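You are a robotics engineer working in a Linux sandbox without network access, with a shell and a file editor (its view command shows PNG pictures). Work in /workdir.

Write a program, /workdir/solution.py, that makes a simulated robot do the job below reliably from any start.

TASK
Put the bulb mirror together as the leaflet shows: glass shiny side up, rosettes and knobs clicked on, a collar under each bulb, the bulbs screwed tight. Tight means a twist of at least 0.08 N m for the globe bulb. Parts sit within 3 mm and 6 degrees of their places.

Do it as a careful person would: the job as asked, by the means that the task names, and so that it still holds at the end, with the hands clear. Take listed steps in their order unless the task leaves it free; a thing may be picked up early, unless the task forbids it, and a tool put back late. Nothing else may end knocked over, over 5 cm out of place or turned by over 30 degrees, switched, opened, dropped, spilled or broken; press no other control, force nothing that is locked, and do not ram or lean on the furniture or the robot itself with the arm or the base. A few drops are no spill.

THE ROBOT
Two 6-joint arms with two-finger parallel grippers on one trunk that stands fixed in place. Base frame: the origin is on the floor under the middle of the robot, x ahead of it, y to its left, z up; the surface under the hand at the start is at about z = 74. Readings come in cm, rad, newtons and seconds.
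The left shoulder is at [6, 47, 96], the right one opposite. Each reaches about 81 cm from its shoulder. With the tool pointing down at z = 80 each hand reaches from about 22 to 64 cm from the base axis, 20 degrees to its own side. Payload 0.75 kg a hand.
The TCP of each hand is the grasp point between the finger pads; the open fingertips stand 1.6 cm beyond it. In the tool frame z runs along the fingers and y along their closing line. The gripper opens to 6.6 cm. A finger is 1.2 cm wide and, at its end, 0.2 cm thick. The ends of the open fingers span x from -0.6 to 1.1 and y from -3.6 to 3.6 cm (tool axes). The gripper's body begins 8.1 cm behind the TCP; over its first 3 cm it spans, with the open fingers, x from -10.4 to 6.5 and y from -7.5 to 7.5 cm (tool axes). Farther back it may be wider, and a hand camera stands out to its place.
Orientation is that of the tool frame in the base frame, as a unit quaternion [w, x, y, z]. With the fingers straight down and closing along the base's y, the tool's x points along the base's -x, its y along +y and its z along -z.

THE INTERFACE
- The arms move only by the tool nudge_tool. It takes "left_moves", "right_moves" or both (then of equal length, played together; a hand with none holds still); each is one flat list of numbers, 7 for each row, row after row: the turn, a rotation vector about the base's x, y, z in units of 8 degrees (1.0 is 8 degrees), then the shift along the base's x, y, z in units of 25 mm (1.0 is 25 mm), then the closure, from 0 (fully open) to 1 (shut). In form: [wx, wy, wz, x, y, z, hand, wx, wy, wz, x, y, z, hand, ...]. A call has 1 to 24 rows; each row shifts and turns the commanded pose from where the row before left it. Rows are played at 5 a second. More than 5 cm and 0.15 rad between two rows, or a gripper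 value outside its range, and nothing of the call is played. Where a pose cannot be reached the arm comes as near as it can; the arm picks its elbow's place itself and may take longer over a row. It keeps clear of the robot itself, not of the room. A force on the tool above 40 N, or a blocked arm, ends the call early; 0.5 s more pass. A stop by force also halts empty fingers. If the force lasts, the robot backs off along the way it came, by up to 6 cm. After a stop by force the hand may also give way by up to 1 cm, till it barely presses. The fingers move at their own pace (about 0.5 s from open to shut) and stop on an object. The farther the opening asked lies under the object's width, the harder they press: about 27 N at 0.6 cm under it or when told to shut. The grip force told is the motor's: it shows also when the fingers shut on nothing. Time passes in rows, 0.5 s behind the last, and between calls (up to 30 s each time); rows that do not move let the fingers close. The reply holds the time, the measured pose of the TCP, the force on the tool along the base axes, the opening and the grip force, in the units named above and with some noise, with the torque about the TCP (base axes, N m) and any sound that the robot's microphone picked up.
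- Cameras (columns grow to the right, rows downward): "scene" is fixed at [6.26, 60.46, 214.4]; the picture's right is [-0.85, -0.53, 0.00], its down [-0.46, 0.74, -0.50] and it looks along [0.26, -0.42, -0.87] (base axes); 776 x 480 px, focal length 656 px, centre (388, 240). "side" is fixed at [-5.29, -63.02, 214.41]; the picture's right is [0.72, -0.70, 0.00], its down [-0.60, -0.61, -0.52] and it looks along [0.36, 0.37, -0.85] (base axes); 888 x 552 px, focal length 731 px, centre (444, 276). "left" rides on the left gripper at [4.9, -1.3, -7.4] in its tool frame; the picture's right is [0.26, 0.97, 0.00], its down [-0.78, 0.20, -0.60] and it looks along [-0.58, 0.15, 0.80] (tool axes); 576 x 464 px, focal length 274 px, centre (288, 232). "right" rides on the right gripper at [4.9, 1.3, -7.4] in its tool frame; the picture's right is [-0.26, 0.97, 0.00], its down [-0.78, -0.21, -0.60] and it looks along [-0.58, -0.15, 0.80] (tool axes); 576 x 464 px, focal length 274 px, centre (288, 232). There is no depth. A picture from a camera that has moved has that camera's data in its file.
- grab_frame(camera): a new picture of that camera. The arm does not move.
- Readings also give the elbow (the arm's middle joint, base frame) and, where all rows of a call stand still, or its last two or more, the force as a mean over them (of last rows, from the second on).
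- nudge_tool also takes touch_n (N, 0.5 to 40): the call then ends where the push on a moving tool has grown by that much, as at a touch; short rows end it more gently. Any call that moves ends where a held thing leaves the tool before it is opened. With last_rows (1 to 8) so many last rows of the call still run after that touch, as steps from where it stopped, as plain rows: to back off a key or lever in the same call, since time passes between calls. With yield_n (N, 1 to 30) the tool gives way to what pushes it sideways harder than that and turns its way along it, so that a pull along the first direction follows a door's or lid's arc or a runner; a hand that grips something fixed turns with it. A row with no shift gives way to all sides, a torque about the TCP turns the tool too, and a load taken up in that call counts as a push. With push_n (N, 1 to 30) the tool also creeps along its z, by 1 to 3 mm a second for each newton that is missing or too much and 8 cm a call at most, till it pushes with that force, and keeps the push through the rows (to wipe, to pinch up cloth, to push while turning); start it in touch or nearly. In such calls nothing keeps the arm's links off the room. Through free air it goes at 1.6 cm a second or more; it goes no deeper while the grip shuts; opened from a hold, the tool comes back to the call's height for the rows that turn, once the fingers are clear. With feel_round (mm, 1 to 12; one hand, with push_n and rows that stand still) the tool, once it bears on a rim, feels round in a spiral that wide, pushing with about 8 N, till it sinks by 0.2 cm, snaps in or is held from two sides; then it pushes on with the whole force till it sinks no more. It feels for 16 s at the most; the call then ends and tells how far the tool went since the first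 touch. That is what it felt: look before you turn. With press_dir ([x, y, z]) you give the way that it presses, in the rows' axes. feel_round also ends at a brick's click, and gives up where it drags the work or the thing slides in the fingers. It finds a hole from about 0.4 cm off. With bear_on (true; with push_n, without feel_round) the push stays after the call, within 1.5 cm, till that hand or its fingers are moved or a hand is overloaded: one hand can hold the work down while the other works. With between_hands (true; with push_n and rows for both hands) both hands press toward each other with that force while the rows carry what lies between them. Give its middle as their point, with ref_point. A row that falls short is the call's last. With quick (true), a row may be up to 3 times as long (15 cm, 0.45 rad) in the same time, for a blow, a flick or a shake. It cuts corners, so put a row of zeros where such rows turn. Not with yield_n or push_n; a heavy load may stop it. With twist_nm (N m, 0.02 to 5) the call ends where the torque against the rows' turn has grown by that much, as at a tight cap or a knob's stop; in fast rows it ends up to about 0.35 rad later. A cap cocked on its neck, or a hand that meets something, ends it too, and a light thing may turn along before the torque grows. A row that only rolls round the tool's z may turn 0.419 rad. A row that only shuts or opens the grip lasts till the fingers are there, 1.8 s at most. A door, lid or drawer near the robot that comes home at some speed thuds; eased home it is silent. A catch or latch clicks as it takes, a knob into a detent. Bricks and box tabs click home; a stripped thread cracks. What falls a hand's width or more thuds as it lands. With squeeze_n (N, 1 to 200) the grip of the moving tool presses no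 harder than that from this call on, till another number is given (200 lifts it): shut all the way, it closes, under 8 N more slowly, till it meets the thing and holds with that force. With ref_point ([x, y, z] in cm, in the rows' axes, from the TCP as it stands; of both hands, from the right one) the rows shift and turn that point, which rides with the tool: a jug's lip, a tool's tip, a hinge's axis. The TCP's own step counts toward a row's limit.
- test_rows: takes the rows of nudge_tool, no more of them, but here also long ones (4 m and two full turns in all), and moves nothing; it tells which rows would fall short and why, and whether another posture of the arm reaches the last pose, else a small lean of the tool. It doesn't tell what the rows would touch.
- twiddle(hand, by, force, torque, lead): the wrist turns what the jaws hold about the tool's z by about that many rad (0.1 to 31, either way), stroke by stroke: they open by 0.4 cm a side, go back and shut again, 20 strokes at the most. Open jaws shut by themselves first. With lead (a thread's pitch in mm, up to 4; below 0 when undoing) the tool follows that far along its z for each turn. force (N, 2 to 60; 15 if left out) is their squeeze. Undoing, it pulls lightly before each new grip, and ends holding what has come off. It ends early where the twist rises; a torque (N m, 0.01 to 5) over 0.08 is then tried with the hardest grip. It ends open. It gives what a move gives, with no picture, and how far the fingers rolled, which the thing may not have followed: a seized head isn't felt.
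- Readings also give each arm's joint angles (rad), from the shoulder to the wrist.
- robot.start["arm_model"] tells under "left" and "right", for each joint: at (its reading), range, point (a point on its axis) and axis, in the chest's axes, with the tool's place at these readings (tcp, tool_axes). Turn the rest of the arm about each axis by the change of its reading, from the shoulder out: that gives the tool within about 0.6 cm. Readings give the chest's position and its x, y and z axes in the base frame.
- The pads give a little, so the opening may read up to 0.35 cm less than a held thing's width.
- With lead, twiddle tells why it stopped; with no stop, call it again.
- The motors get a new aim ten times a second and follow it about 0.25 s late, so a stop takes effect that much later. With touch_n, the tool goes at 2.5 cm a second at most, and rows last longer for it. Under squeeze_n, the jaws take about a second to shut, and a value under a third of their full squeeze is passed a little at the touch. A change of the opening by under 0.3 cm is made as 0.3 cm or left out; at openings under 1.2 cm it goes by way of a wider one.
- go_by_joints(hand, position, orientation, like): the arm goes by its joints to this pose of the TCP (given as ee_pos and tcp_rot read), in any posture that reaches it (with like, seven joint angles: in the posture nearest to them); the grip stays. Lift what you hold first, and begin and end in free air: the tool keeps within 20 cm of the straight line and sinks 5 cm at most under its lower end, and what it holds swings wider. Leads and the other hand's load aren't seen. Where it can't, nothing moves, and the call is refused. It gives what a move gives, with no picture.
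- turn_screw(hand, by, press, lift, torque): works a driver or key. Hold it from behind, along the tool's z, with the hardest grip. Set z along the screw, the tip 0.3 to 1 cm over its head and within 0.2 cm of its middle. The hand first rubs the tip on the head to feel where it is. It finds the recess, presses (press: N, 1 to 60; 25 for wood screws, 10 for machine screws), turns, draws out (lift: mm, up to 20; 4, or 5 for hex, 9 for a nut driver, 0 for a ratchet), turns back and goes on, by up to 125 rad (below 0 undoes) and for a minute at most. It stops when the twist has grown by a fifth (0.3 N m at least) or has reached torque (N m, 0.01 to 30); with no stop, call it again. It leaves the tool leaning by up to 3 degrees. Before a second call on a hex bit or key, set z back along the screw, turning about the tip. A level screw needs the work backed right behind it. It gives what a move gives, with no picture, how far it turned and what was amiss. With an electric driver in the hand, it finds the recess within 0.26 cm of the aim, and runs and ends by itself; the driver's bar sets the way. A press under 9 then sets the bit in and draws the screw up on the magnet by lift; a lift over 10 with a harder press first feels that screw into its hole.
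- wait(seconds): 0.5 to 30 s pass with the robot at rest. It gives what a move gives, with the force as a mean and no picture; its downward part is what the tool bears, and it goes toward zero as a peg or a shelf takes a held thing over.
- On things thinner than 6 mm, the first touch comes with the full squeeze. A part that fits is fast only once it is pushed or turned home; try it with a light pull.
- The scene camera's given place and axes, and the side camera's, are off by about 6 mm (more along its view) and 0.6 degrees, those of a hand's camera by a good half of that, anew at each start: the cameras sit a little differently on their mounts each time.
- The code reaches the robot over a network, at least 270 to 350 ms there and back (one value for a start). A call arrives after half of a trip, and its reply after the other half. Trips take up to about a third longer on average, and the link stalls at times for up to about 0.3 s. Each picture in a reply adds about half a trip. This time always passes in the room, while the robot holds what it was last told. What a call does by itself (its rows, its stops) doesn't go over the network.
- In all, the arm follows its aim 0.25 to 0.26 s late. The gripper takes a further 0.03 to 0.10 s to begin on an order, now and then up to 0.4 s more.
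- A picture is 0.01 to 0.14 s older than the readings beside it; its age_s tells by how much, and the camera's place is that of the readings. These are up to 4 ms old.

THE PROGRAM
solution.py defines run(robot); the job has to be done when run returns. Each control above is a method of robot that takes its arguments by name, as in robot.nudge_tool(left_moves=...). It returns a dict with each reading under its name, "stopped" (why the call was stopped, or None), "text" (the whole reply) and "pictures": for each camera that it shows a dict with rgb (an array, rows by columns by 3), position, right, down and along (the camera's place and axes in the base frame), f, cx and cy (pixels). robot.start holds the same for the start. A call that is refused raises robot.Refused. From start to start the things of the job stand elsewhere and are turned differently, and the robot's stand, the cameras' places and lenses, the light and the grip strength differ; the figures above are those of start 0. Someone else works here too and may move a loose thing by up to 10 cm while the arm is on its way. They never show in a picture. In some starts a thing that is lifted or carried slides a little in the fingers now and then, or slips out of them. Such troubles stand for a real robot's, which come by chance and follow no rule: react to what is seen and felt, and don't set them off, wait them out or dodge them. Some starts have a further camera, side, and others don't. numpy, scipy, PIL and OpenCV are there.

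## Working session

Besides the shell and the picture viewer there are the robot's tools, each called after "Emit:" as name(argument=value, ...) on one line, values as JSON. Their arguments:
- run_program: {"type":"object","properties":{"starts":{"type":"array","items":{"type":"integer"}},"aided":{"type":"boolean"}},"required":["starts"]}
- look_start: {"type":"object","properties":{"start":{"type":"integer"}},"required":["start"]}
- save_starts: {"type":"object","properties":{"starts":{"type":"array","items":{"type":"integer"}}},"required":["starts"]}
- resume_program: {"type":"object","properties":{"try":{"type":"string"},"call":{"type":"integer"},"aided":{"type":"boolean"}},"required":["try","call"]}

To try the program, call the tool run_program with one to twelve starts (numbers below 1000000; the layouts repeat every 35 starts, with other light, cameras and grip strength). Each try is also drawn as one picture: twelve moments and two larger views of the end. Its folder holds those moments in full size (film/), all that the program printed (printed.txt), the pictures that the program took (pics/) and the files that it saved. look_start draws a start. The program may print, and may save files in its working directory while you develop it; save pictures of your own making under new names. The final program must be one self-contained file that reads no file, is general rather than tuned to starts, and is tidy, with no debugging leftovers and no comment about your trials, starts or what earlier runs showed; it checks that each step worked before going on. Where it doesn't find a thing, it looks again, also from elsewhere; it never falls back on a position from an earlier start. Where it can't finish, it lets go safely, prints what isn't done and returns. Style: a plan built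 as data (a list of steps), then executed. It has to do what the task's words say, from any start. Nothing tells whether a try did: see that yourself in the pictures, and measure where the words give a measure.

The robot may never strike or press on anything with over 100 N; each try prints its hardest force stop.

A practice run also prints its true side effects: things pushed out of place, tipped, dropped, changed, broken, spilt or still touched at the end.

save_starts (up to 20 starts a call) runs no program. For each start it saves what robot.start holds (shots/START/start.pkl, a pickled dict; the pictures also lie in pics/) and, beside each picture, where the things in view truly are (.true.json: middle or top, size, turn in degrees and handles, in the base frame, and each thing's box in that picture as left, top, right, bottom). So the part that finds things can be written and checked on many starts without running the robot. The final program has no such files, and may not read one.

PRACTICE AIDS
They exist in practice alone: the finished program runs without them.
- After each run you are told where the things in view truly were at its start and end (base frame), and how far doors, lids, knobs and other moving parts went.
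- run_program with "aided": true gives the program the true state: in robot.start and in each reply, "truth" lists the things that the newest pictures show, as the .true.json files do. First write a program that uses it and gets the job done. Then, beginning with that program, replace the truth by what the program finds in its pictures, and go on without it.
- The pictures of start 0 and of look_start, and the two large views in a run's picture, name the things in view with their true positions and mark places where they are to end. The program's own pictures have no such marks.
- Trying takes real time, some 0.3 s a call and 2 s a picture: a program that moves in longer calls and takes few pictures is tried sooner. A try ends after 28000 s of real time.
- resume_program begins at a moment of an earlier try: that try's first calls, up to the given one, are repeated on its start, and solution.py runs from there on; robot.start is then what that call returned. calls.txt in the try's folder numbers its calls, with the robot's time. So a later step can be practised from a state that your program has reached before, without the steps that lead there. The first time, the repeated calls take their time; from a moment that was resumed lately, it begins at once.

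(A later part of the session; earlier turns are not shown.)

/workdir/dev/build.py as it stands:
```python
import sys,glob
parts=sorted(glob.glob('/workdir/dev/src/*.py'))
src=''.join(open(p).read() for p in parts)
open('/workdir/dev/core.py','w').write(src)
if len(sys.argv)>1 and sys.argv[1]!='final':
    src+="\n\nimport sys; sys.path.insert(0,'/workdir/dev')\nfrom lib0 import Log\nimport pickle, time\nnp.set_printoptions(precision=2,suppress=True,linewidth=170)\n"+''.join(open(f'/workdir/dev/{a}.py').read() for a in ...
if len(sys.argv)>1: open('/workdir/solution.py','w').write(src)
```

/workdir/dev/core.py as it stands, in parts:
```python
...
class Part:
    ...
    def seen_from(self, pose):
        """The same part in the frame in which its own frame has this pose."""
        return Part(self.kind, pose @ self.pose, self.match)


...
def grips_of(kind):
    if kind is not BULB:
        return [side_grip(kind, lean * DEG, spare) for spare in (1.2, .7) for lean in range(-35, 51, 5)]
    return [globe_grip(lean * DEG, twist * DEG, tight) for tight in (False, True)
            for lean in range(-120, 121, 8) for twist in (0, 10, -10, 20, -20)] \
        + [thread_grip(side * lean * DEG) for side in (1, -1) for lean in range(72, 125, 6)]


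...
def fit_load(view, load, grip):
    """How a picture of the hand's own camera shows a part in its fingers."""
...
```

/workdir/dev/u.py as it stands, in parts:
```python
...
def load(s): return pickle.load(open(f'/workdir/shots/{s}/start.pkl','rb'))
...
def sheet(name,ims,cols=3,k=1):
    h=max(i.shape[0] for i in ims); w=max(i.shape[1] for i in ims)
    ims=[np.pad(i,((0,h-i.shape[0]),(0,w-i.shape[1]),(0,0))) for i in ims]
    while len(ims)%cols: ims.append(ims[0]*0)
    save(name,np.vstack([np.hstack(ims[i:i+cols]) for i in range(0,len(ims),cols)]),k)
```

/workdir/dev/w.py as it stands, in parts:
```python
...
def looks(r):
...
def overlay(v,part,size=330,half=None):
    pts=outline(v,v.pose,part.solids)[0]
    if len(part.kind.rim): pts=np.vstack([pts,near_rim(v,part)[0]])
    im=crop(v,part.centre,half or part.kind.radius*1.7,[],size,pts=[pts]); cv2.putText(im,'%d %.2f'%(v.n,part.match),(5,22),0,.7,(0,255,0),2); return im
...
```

Emit:
run_program(starts=[38,43,57,64,46,53], aided=true)

```text
start 38: the program ran to its end; ended at 1495 s after 643 calls; force stops 0; side effects: none; picture: runs/027_start38/film.png
truly, at the start (base frame, cm): bulb mirror frame middle [47.6, 8.6, 76.8], turned -91.0 degrees; square looking glass middle [56.9, 41.7, 76.8], turned -90.0 degrees; bulb collar middle [45.8, -15.9, 75.9], turned -90.0 degrees; bulb collar middle [45.8, -22.5, 75.9], turned -90.0 degrees; bulb collar middle [45.8, -29.1, 75.9], turned -90.0 degrees; bulb collar middle [35.2, -14.0, 75.9], turned 41.0 degrees; bulb collar middle [38.8, -22.5, 75.9], turned -90.0 degrees; bulb collar middle [33.7, -32.0, 75.6], turned 130.0 degrees; globe bulb middle [61.8, -15.9, 78.6], turned -90.0 degrees; globe bulb middle [72.1, -12.9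, 75.7], turned -22.0 degrees; globe bulb middle [66.4, -34.9, 75.7], turned -61.0 degrees; globe bulb middle [54.8, -15.9, 78.6], turned -90.0 degrees; globe bulb middle [51.2, -21.0, 76.5], turned 116.0 degrees; globe bulb middle [44.2, -34.4, 75.7], turned 122.0 degrees; corner rosette middle [43.8, 49.7, 75.5], turned -90.0 degrees; corner rosette middle [43.8, 44.4, 75.5], turned -90.0 degrees
truly, at the end (base frame, cm): bulb mirror frame middle [46.8, 9.3, 76.8], turned -94.0 degrees; square looking glass middle [56.9, 41.7, 76.8], turned -90.0 degrees; bulb collar middle [45.8, -15.9, 75.9], turned -90.0 degrees; bulb collar middle [45.8, -22.5, 75.9], turned -90.0 degrees; bulb collar middle [45.8, -29.1, 75.9], turned -90.0 degrees; bulb collar middle [35.2, -14.0, 75.9], turned 41.0 degrees; bulb collar middle [38.8, -22.5, 75.9], turned -90.0 degrees; bulb collar middle [33.5, -31.9, 75.6], turned 130.0 degrees; globe bulb middle [56.8, -6.2, 82.2], turned -102.0 degrees; globe bulb middle [39.9, -5.1, 82.2], turned -69.0 degrees; globe bulb middle [42.7, 30.9, 76.3], turned 55.0 degrees; globe bulb middle [58.7, 23.3, 82.2], turned 82.0 degrees; globe bulb middle [50.2, 23.9, 82.2], turned 19.0 degrees; globe bulb middle [48.3, -5.7, 82.2], turned -85.0 degrees; corner rosette middle [43.8, 49.7, 75.5], turned -90.0 degrees; corner rosette middle [43.8, 44.4, 75.5], turned -90.0 degrees
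@96 set in the bulb at (11.0, 14.8): the bulb is no longer where it was
@251 !! thud 
@253 set in the bulb at (2.5, -14.8): the bulb is no longer where it was
@362 set in the bulb at (-6.0, -14.8): the right arm cannot reach [ 71. -13.  78.]
@393 set in the bulb at (-6.0, -14.8): the right arm cannot reach [ 71. -13.  77.]
@480 set_in white knob True 
@506 set_in orange knob True 
@519 check the mirror: not in place: bulb
@557 set in the bulb at (-6.0, 14.8): the bulb is no longer where it was
@597 set in the bulb at (-6.0, 14.8): the bulb is no longer where it was
@637 set in the bulb at (-6.0, 14.8): the bulb is no longer where it was
@643 left [24, 30] cpu 207

start 43: the program ran to its end; ended at 1381 s after 607 calls; force stops 0; side effects: none; picture: runs/027_start43/film.png
truly, at the start (base frame, cm): bulb mirror frame middle [46.6, 15.6, 76.8], turned -90.0 degrees; square looking glass middle [50.0, 46.3, 76.8], turned -89.0 degrees; bulb collar middle [39.7, -10.8, 75.9], turned -96.0 degrees; bulb collar middle [38.9, -17.3, 75.9], turned -96.0 degrees; bulb collar middle [38.2, -23.9, 75.9], turned -96.0 degrees; bulb collar middle [32.7, -10.0, 75.9], turned -96.0 degrees; bulb collar middle [32.0, -16.5, 75.9], turned -96.0 degrees; bulb collar middle [30.6, -27.0, 75.8], turned -65.0 degrees; globe bulb middle [62.5, -4.1, 75.7], turned 13.0 degrees; globe bulb middle [71.1, -12.1, 75.7], turned 16.0 degrees; globe bulb middle [66.2, -22.1, 75.7], turned 73.0 degrees; globe bulb middle [44.2, -6.4, 76.0], turned 113.0 degrees; globe bulb middle [47.9, -18.3, 78.6], turned -96.0 degrees; globe bulb middle [47.1, -24.9, 78.6], turned -96.0 degrees; corner rosette middle [36.7, 54.1, 75.5], turned -89.0 degrees; corner rosette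 middle [36.8, 48.8, 75.5], turned -89.0 degrees
truly, at the end (base frame, cm): bulb mirror frame middle [46.6, 15.4, 76.8], turned -90.0 degrees; square looking glass middle [50.0, 46.3, 76.8], turned -89.0 degrees; bulb collar middle [39.5, -11.1, 75.9], turned -94.0 degrees; bulb collar middle [38.9, -17.3, 75.9], turned -96.0 degrees; bulb collar middle [38.2, -23.9, 75.9], turned -96.0 degrees; bulb collar middle [32.7, -10.0, 75.9], turned -96.0 degrees; bulb collar middle [32.0, -16.5, 75.9], turned -96.0 degrees; bulb collar middle [30.6, -27.0, 75.8], turned -65.0 degrees; globe bulb middle [40.5, 0.7, 82.2], turned -65.0 degrees; globe bulb middle [49.2, 30.2, 82.2], turned 10.0 degrees; globe bulb middle [40.7, 30.3, 82.2], turned 109.0 degrees; globe bulb middle [57.7, 30.2, 82.2], turned 168.0 degrees; globe bulb middle [57.5, 0.6, 82.2], turned 34.0 degrees; globe bulb middle [49.0, 0.6, 82.2], turned 24.0 degrees; corner rosette middle [36.7, 54.1, 75.5], turned -89.0 degrees; corner rosette middle [36.8, 48.8, 75.5], turned -89.0 degrees
@81 set_in bulb False 
@84 set in the bulb at (11.0, 14.8): the right arm cannot reach [41.  0. 86.]
@176 set_in bulb False 
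@193 set in the bulb at (2.5, 14.8): the bulb is no longer where it was
@366 !!  [' row 3 (row 3: joint 2 at its end (1 is at the shoulder); short by 0.0 c']
@373 set in the bulb at (-6.0, 14.8): the bulb is no longer where it was
@437 set in the bulb at (-6.0, -14.8): stopped in row 8 (right hand): the held thing left the tool; the commanded pose is now the measured one
@540 check the mirror: not in place: bulb
@607 left [] cpu 177

start 57: the program ran to its end; ended at 944 s after 426 calls; force stops 0; side effects: none; picture: runs/027_start57/film.png
truly, at the start (base frame, cm): bulb mirror frame middle [48.2, 9.7, 76.8], turned -92.0 degrees; square looking glass middle [58.3, 42.6, 76.8], turned -87.0 degrees; bulb collar middle [45.6, -14.8, 75.9], turned -90.0 degrees; bulb collar middle [45.6, -21.4, 75.9], turned -90.0 degrees; bulb collar middle [45.6, -28.0, 75.9], turned -90.0 degrees; bulb collar middle [35.3, -14.0, 75.9], turned -112.0 degrees; bulb collar middle [38.6, -21.4, 75.9], turned -90.0 degrees; bulb collar middle [38.9, -30.3, 75.9], turned -84.0 degrees; globe bulb middle [66.8, -16.1, 75.7], turned -98.0 degrees; globe bulb middle [71.9, -31.9, 75.7], turned 14.0 degrees; globe bulb middle [74.4, -20.4, 75.7], turned -60.0 degrees; globe bulb middle [54.6, -14.8, 78.6], turned -90.0 degrees; globe bulb middle [54.6, -21.4, 78.6], turned -90.0 degrees; globe bulb middle [52.1, -35.6, 75.7], turned 128.0 degrees; corner rosette middle [36.4, 48.9, 75.3], turned 11.0 degrees; corner rosette middle [45.1, 44.5, 75.5], turned -87.0 degrees
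truly, at the end (base frame, cm): bulb mirror frame middle [47.7, 10.1, 76.8], turned -94.0 degrees; square looking glass middle [58.3, 42.6, 76.8], turned -87.0 degrees; bulb collar middle [45.9, -15.0, 75.9], turned -88.0 degrees; bulb collar middle [45.6, -21.4, 75.9], turned -90.0 degrees; bulb collar middle [45.6, -28.0, 75.9], turned -90.0 degrees; bulb collar middle [35.0, -14.2, 75.9], turned -114.0 degrees; bulb collar middle [38.5, -21.7, 75.9], turned -93.0 degrees; bulb collar middle [38.9, -30.3, 75.9], turned -84.0 degrees; globe bulb middle [42.6, 25.3, 82.2], turned 157.0 degrees; globe bulb middle [57.8, -5.3, 82.2], turned -144.0 degrees; globe bulb middle [74.8, -20.2, 75.7], turned -23.0 degrees; globe bulb middle [49.3, -4.8, 82.2], turned -97.0 degrees; globe bulb middle [51.1, 24.7, 82.2], turned -85.0 degrees; globe bulb middle [59.6, 24.2, 82.2], turned 9.0 degrees; corner rosette middle [36.4, 48.9, 75.3], turned 11.0 degrees; corner rosette middle [45.1, 44.5, 75.5], turned -87.0 degrees
@85 set_in bulb False 
@102 set in the bulb at (11.0, 14.8): the bulb is no longer where it was
@151 set in the bulb at (11.0, 14.8): the bulb is no longer where it was
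@358 set in the bulb at (-6.0, -14.8): the right arm cannot reach [ 73. -20.  77.]
@389 set in the bulb at (-6.0, -14.8): the right arm cannot reach [ 73. -20.  77.]
@420 set in the bulb at (-6.0, -14.8): the right arm cannot reach [ 73. -20.  77.]
@426 left [26, 28, 29, 30] cpu 152

start 64: the program ran to its end; ended at 733 s after 360 calls; force stops 0; side effects: none; picture: runs/027_start64/film.png
truly, at the start (base frame, cm): bulb mirror frame middle [54.9, 9.9, 76.8], turned -86.0 degrees; square looking glass middle [60.8, 41.7, 76.8], turned -91.0 degrees; bulb collar middle [52.4, -14.8, 75.9], turned 130.0 degrees; bulb collar middle [50.8, -22.5, 75.9], turned -90.0 degrees; bulb collar middle [52.7, -33.5, 75.6], turned 134.0 degrees; bulb collar middle [45.8, -13.9, 75.9], turned -99.0 degrees; bulb collar middle [41.6, -20.7, 75.9], turned -161.0 degrees; bulb collar middle [39.9, -30.1, 75.9], turned 41.0 degrees; globe bulb middle [66.8, -15.9, 78.6], turned -90.0 degrees; globe bulb middle [68.9, -35.2, 75.7], turned 4.0 degrees; globe bulb middle [77.1, -29.9, 75.7], turned -73.0 degrees; globe bulb middle [59.8, -15.9, 78.6], turned -90.0 degrees; globe bulb middle [59.8, -22.5, 78.6], turned -90.0 degrees; globe bulb middle [59.8, -29.1, 78.6], turned -90.0 degrees; corner rosette middle [47.8, 49.8, 75.5], turned -91.0 degrees; corner rosette middle [47.7, 44.5, 75.5], turned -91.0 degrees
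truly, at the end (base frame, cm): bulb mirror frame middle [54.1, 10.5, 76.8], turned -90.0 degrees; square looking glass middle [60.8, 41.7, 76.8], turned -91.0 degrees; bulb collar middle [52.4, -14.8, 75.9], turned 130.0 degrees; bulb collar middle [50.8, -22.5, 75.9], turned -90.0 degrees; bulb collar middle [52.7, -33.6, 75.6], turned 134.0 degrees; bulb collar middle [45.8, -13.9, 75.9], turned -99.0 degrees; bulb collar middle [41.6, -20.7, 75.9], turned -161.0 degrees; bulb collar middle [39.9, -30.1, 75.9], turned 41.0 degrees; globe bulb middle [48.2, -4.3, 82.2], turned -19.0 degrees; globe bulb middle [56.7, -4.3, 82.2], turned -171.0 degrees; globe bulb middle [48.0, 25.3, 82.2], turned 17.0 degrees; globe bulb middle [56.5, 25.3, 82.2], turned -82.0 degrees; globe bulb middle [65.2, -4.2, 82.2], turned -141.0 degrees; globe bulb middle [65.0, 25.4, 82.2], turned -43.0 degrees; corner rosette middle [47.8, 49.8, 75.5], turned -91.0 degrees; corner rosette middle [47.7, 44.5, 75.5], turned -91.0 degrees
@254 set in the bulb at (-6.0, -14.8): no bulb is within reach
@320 set_in white knob True 
@360 left [] cpu 109

start 46: the program ran to its end; ended at 1199 s after 556 calls; force stops 0; side effects: none; picture: runs/027_start46/film.png
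truly, at the start (base frame, cm): bulb mirror frame middle [55.0, 4.3, 76.8], turned -90.0 degrees; square looking glass middle [60.5, 36.3, 76.8], turned -90.0 degrees; bulb collar middle [48.7, -22.4, 75.9], turned 91.0 degrees; bulb collar middle [50.0, -28.1, 75.9], turned -88.0 degrees; bulb collar middle [50.3, -34.7, 75.9], turned -88.0 degrees; bulb collar middle [42.8, -21.8, 75.9], turned -88.0 degrees; bulb collar middle [43.0, -28.4, 75.9], turned -88.0 degrees; bulb collar middle [41.8, -34.4, 75.9], turned 6.0 degrees; globe bulb middle [64.3, -31.5, 77.1], turned 129.0 degrees; globe bulb middle [73.5, -20.9, 75.7], turned 162.0 degrees; globe bulb middle [77.2, -31.8, 75.7], turned -44.0 degrees; globe bulb middle [58.8, -21.2, 78.6], turned -88.0 degrees; globe bulb middle [59.0, -27.8, 78.6], turned -88.0 degrees; globe bulb middle [59.3, -34.4, 78.6], turned -88.0 degrees; corner rosette middle [46.1, 44.8, 75.5], turned -9.0 degrees; corner rosette middle [47.4, 38.9, 75.5], turned -90.0 degrees
truly, at the end (base frame, cm): bulb mirror frame middle [54.6, 4.8, 76.8], turned -92.0 degrees; square looking glass middle [60.5, 36.3, 76.8], turned -90.0 degrees; bulb collar middle [48.5, -22.3, 75.9], turned 90.0 degrees; bulb collar middle [50.0, -28.1, 75.9], turned -88.0 degrees; bulb collar middle [50.3, -34.7, 75.9], turned -88.0 degrees; bulb collar middle [42.8, -21.8, 75.9], turned -88.0 degrees; bulb collar middle [43.0, -28.4, 75.9], turned -88.0 degrees; bulb collar middle [41.8, -34.4, 75.9], turned 6.0 degrees; globe bulb middle [56.5, -10.1, 82.2], turned -87.0 degrees; globe bulb middle [47.0, -8.7, 80.8], turned 108.0 degrees; globe bulb middle [49.2, 19.8, 82.2], turned 1.0 degrees; globe bulb middle [65.0, -10.5, 82.2], turned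 -29.0 degrees; globe bulb middle [57.7, 19.5, 82.2], turned -88.0 degrees; globe bulb middle [66.1, 19.1, 82.2], turned -30.0 degrees; corner rosette middle [46.1, 44.8, 75.5], turned -9.0 degrees; corner rosette middle [47.4, 38.9, 75.5], turned -90.0 degrees
@280 set_in bulb False 
@288 set_in bulb False 
@321 set_in white knob True 
@324 click on the orange knob at (-12.0, -4.5): no orange knob is within reach
@375 check the mirror: not in place: bulb
@435 set in the bulb at (-6.0, -14.8): no bulb is within reach
@494 set in the bulb at (-6.0, -14.8): no bulb is within reach
@553 set in the bulb at (-6.0, -14.8): no bulb is within reach
@556 left [26, 30] cpu 157

start 53: the program ran to its end; ended at 510 s after 230 calls; force stops 0; side effects: none; picture: runs/027_start53/film.png
truly, at the start (base frame, cm): bulb mirror frame middle [41.0, 15.4, 76.8], turned -89.0 degrees; square looking glass middle [50.1, 46.6, 76.8], turned -88.0 degrees; bulb collar middle [38.9, -7.7, 75.9], turned 70.0 degrees; bulb collar middle [40.4, -16.6, 75.9], turned -88.0 degrees; bulb collar middle [40.5, -23.2, 75.9], turned -88.0 degrees; bulb collar middle [28.9, -7.2, 75.7], turned -72.0 degrees; bulb collar middle [33.4, -16.7, 75.9], turned -88.0 degrees; bulb collar middle [31.9, -27.8, 75.7], turned 28.0 degrees; globe bulb middle [69.8, -14.1, 75.7], turned -20.0 degrees; globe bulb middle [56.4, -16.1, 78.6], turned -88.0 degrees; globe bulb middle [65.3, -26.1, 75.7], turned -149.0 degrees; globe bulb middle [49.2, -9.7, 78.6], turned -88.0 degrees; globe bulb middle [49.4, -16.3, 78.6], turned -88.0 degrees; globe bulb middle [49.5, -22.9, 78.6], turned -88.0 degrees; corner rosette middle [36.7, 54.1, 75.5], turned -88.0 degrees; corner rosette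 middle [36.9, 48.8, 75.5], turned -88.0 degrees
truly, at the end (base frame, cm): bulb mirror frame middle [41.0, 15.3, 76.8], turned -89.0 degrees; square looking glass middle [50.1, 46.6, 76.8], turned -88.0 degrees; bulb collar middle [38.9, -7.7, 75.9], turned 70.0 degrees; bulb collar middle [40.4, -16.6, 75.9], turned -88.0 degrees; bulb collar middle [40.5, -23.2, 75.9], turned -88.0 degrees; bulb collar middle [28.9, -7.2, 75.7], turned -72.0 degrees; bulb collar middle [33.4, -16.7, 75.9], turned -88.0 degrees; bulb collar middle [31.9, -27.8, 75.7], turned 28.0 degrees; globe bulb middle [69.8, -14.1, 75.7], turned -20.0 degrees; globe bulb middle [43.0, -0.6, 80.8], turned -51.0 degrees; globe bulb middle [65.3, -26.1, 75.7], turned -149.0 degrees; globe bulb middle [51.8, 30.3, 82.2], turned -167.0 degrees; globe bulb middle [37.2, 3.6, 79.6], turned 63.0 degrees; globe bulb middle [52.2, 0.7, 82.2], turned -119.0 degrees; corner rosette middle [36.7, 54.1, 75.5], turned -88.0 degrees; corner rosette middle [36.9, 48.8, 75.5], turned -88.0 degrees
@134 set in the bulb at (2.5, 14.8): the bulb is no longer where it was
@203 set in the bulb at (2.5, 14.8): the right arm cannot reach [44.  1. 86.]
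@227 set in the bulb at (2.5, 14.8): the bulb is no longer where it was
@230 left [20, 22, 24, 26, 28, 29, 30] cpu 71
```

```bash
cd /workdir; cat runs/027_start53/detail.txt | cut -c1-220
```

```text
  regs None cpu 1
#0 call 0 t 0 calibrate the cameras
  regs  cpu 4
#1 call 10 t 14 find the frame
  regs ++++++++++++ cpu 3
#2 call 37 t 57 map the table
  glass [ 9.58 31.11 76.85] [ 0.29 -0.02  1.3 ] 0.87 [([41.0, 15.4, 76.8], -89.0, 0), ([50.1, 46.6, 76.8], -88.0, 0)]
  regs -+++--+-+---+ cpu 11
#16 call 65 t 118 set in the bulb at (11.0, 14.8)
  closer bulb [49.7 -9.9 80.3] m0.74 -> [49.7 -9.9 80.3] m1.00
  closer bulb [ 56.8 -16.3  80.3] m0.69 -> [ 56.8 -16.3  80.3] m1.00
  hop left [49.7 -9.9 80.3] m1.00 lean 48 tw -10 open 5.7 -> goal cost 2.3 @73
   m0.73   again [0.2 0.6 0.5] 0  truth[-2  0  1] t0
   load 0.63 [ 0.34 -0.    0.26] lean 45 y -11   truth[-1  0  0] t1
   load 0.64 [ 0.34 -0.01  0.23] lean 45 y -9 reg  truth[0 0 0] t4
   load 0.69 [ 0.33 -0.01  0.26] lean 42 y -9 reg  truth[ 0 -2  0] t4
   in c[ 1.8 -0.8  9.5]  F[ 0.4 -1.2 -0.3]  it sank and bears again, or is F 0.2 
  regs ++-++-++ cpu 10
#18 call 91 t 195 set in the bulb at (11.0, -14.8)
  hop right [ 50.  -23.1  80.3] m0.80 lean 32 tw 0 open 5.7 -> goal cost 0.5 @91
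   m0.74   again [ 0.2 -0.4  0.9] 0  truth[-1 -1  1] t0
   load 0.62 [0.12 0.01 0.14] lean 32 y 0   truth[-1 -1  0] t2
   load 0.66 [0.16 0.02 0.13] lean 33 y 1 reg  truth[ 0 -1  0] t0
   load 0.68 [0.2  0.03 0.07] lean 32 y 1 reg  truth[-1 -2  1] t1
   in c[ 1.4 -1.9 14. ]  c[-2.3  1.7 14.2]  c[ 1.3 -0.2  5.5]  c[ 0.8 -1.   1.8]  F 1.6 
  regs --++ cpu 6
#20 call 112 t 236 set in the bulb at (2.5, 14.8)
  hop right [ 56.8 -16.3  80.3] m1.00 lean 24 tw 0 open 5.7 -> [44.4  0.4 78.4] cost 3.4 @112
   m0.83   again [ 0.4 -0.1  0.5] 0  truth[-2 -1  1] t0
   load 0.79 [0.38 0.02 0.18] lean 9 y -1   truth[1 2 2] t2
   load 0.79 [0.38 0.02 0.19] lean 10 y 2 reg  truth[1 2 0] t16
   load 0.76 [0.39 0.02 0.19] lean 10 y 3 reg  truth[2 2 0] t14
   in c[-0.3  2.3 15.9]  c[-1.  -0.6 11.4]  c[-0.1 -1.4  4.9]  c[-0.8 -2.5 -1.9]  F -0.6 
  hop left [44.4  0.4 83.8] m1.00 lean 24 tw 0 open 5.7 -> goal cost 0.3 @131
   m0.11>>> set in the bulb at (2.5, 14.8): the bulb is no longer where it was
  search bulb ['[ 68.8 -13.9  76.5] t72 a161 m0.90', '[ 67.2 -25.5  76.4] t73 a31 m0.86', '[ 49.9 -16.5  80.3] m0.83']
  regs --+++++-------++++++--+---+++- cpu 25
#20 call 193 t 420 set in the bulb at (2.5, 14.8)
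  hop right [ 49.9 -16.5  80.3] m0.83 lean 24 tw 0 open 5.7 -> [44.4  0.4 78.4] cost 3.5 @193
   m0.86   again [ 0.2 -0.2  0.8] 0  truth[-2 -1  1] t0
   load 0.83 [ 0.34  0.02 -0.04] lean 8 y -2   truth[0 3 1] t2
   load 0.81 [ 0.24  0.02 -0.09] lean -15 y 2   truth[ 5 12  1] t27
>>> set in the bulb at (2.5, 14.8): the right arm cannot reach [44.  1. 86.]
   load 0.81 [ 0.25  0.03 -0.11] lean -16 y -0 reg  truth[10 -8 -5] t51
   load 0.82 [ 0.25  0.03 -0.11] lean -15 y 1 reg  truth[ 9 -8 -5] t52
   in c[ 2.2 -0.9 13.6]  c[-2.8 -0.7 12.2]  c[ 0.7 -0.9  2.8]  c[ 1.  -0.9 -2.1]  F -0.8 
  regs ---++++ cpu 6
#20 call 224 t 487 set in the bulb at (2.5, 14.8)
  hop left [35.9  0.3 83.8] m1.00 lean 24 tw 0 open 5.7 -> goal cost 0.3 @224
   m0.19>>> set in the bulb at (2.5, 14.8): the bulb is no longer where it was
#end call 227
>>> left [20, 22, 24, 26, 28, 29, 30] cpu 71
```

```bash
cd /workdir/dev; python3 build.py; cat > q8.py <<'E'
from w import *
import sys
r=sys.argv[1]; a,b=int(sys.argv[2]),int(sys.argv[3])
ims=[]
for v in looks(r):
    if v.load and a<=v.n<=b:
        v.hidden[:]=False; g=grips_of(v.load.kind)[0]; s=fit_load(v,v.load,g); ims.append(overlay(v,s.seen_from(v.tool),size=330,half=5.5))
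sheet('a',ims,4)
E
python3 q8.py 27_53 95 224
```

```text
(no output)
```

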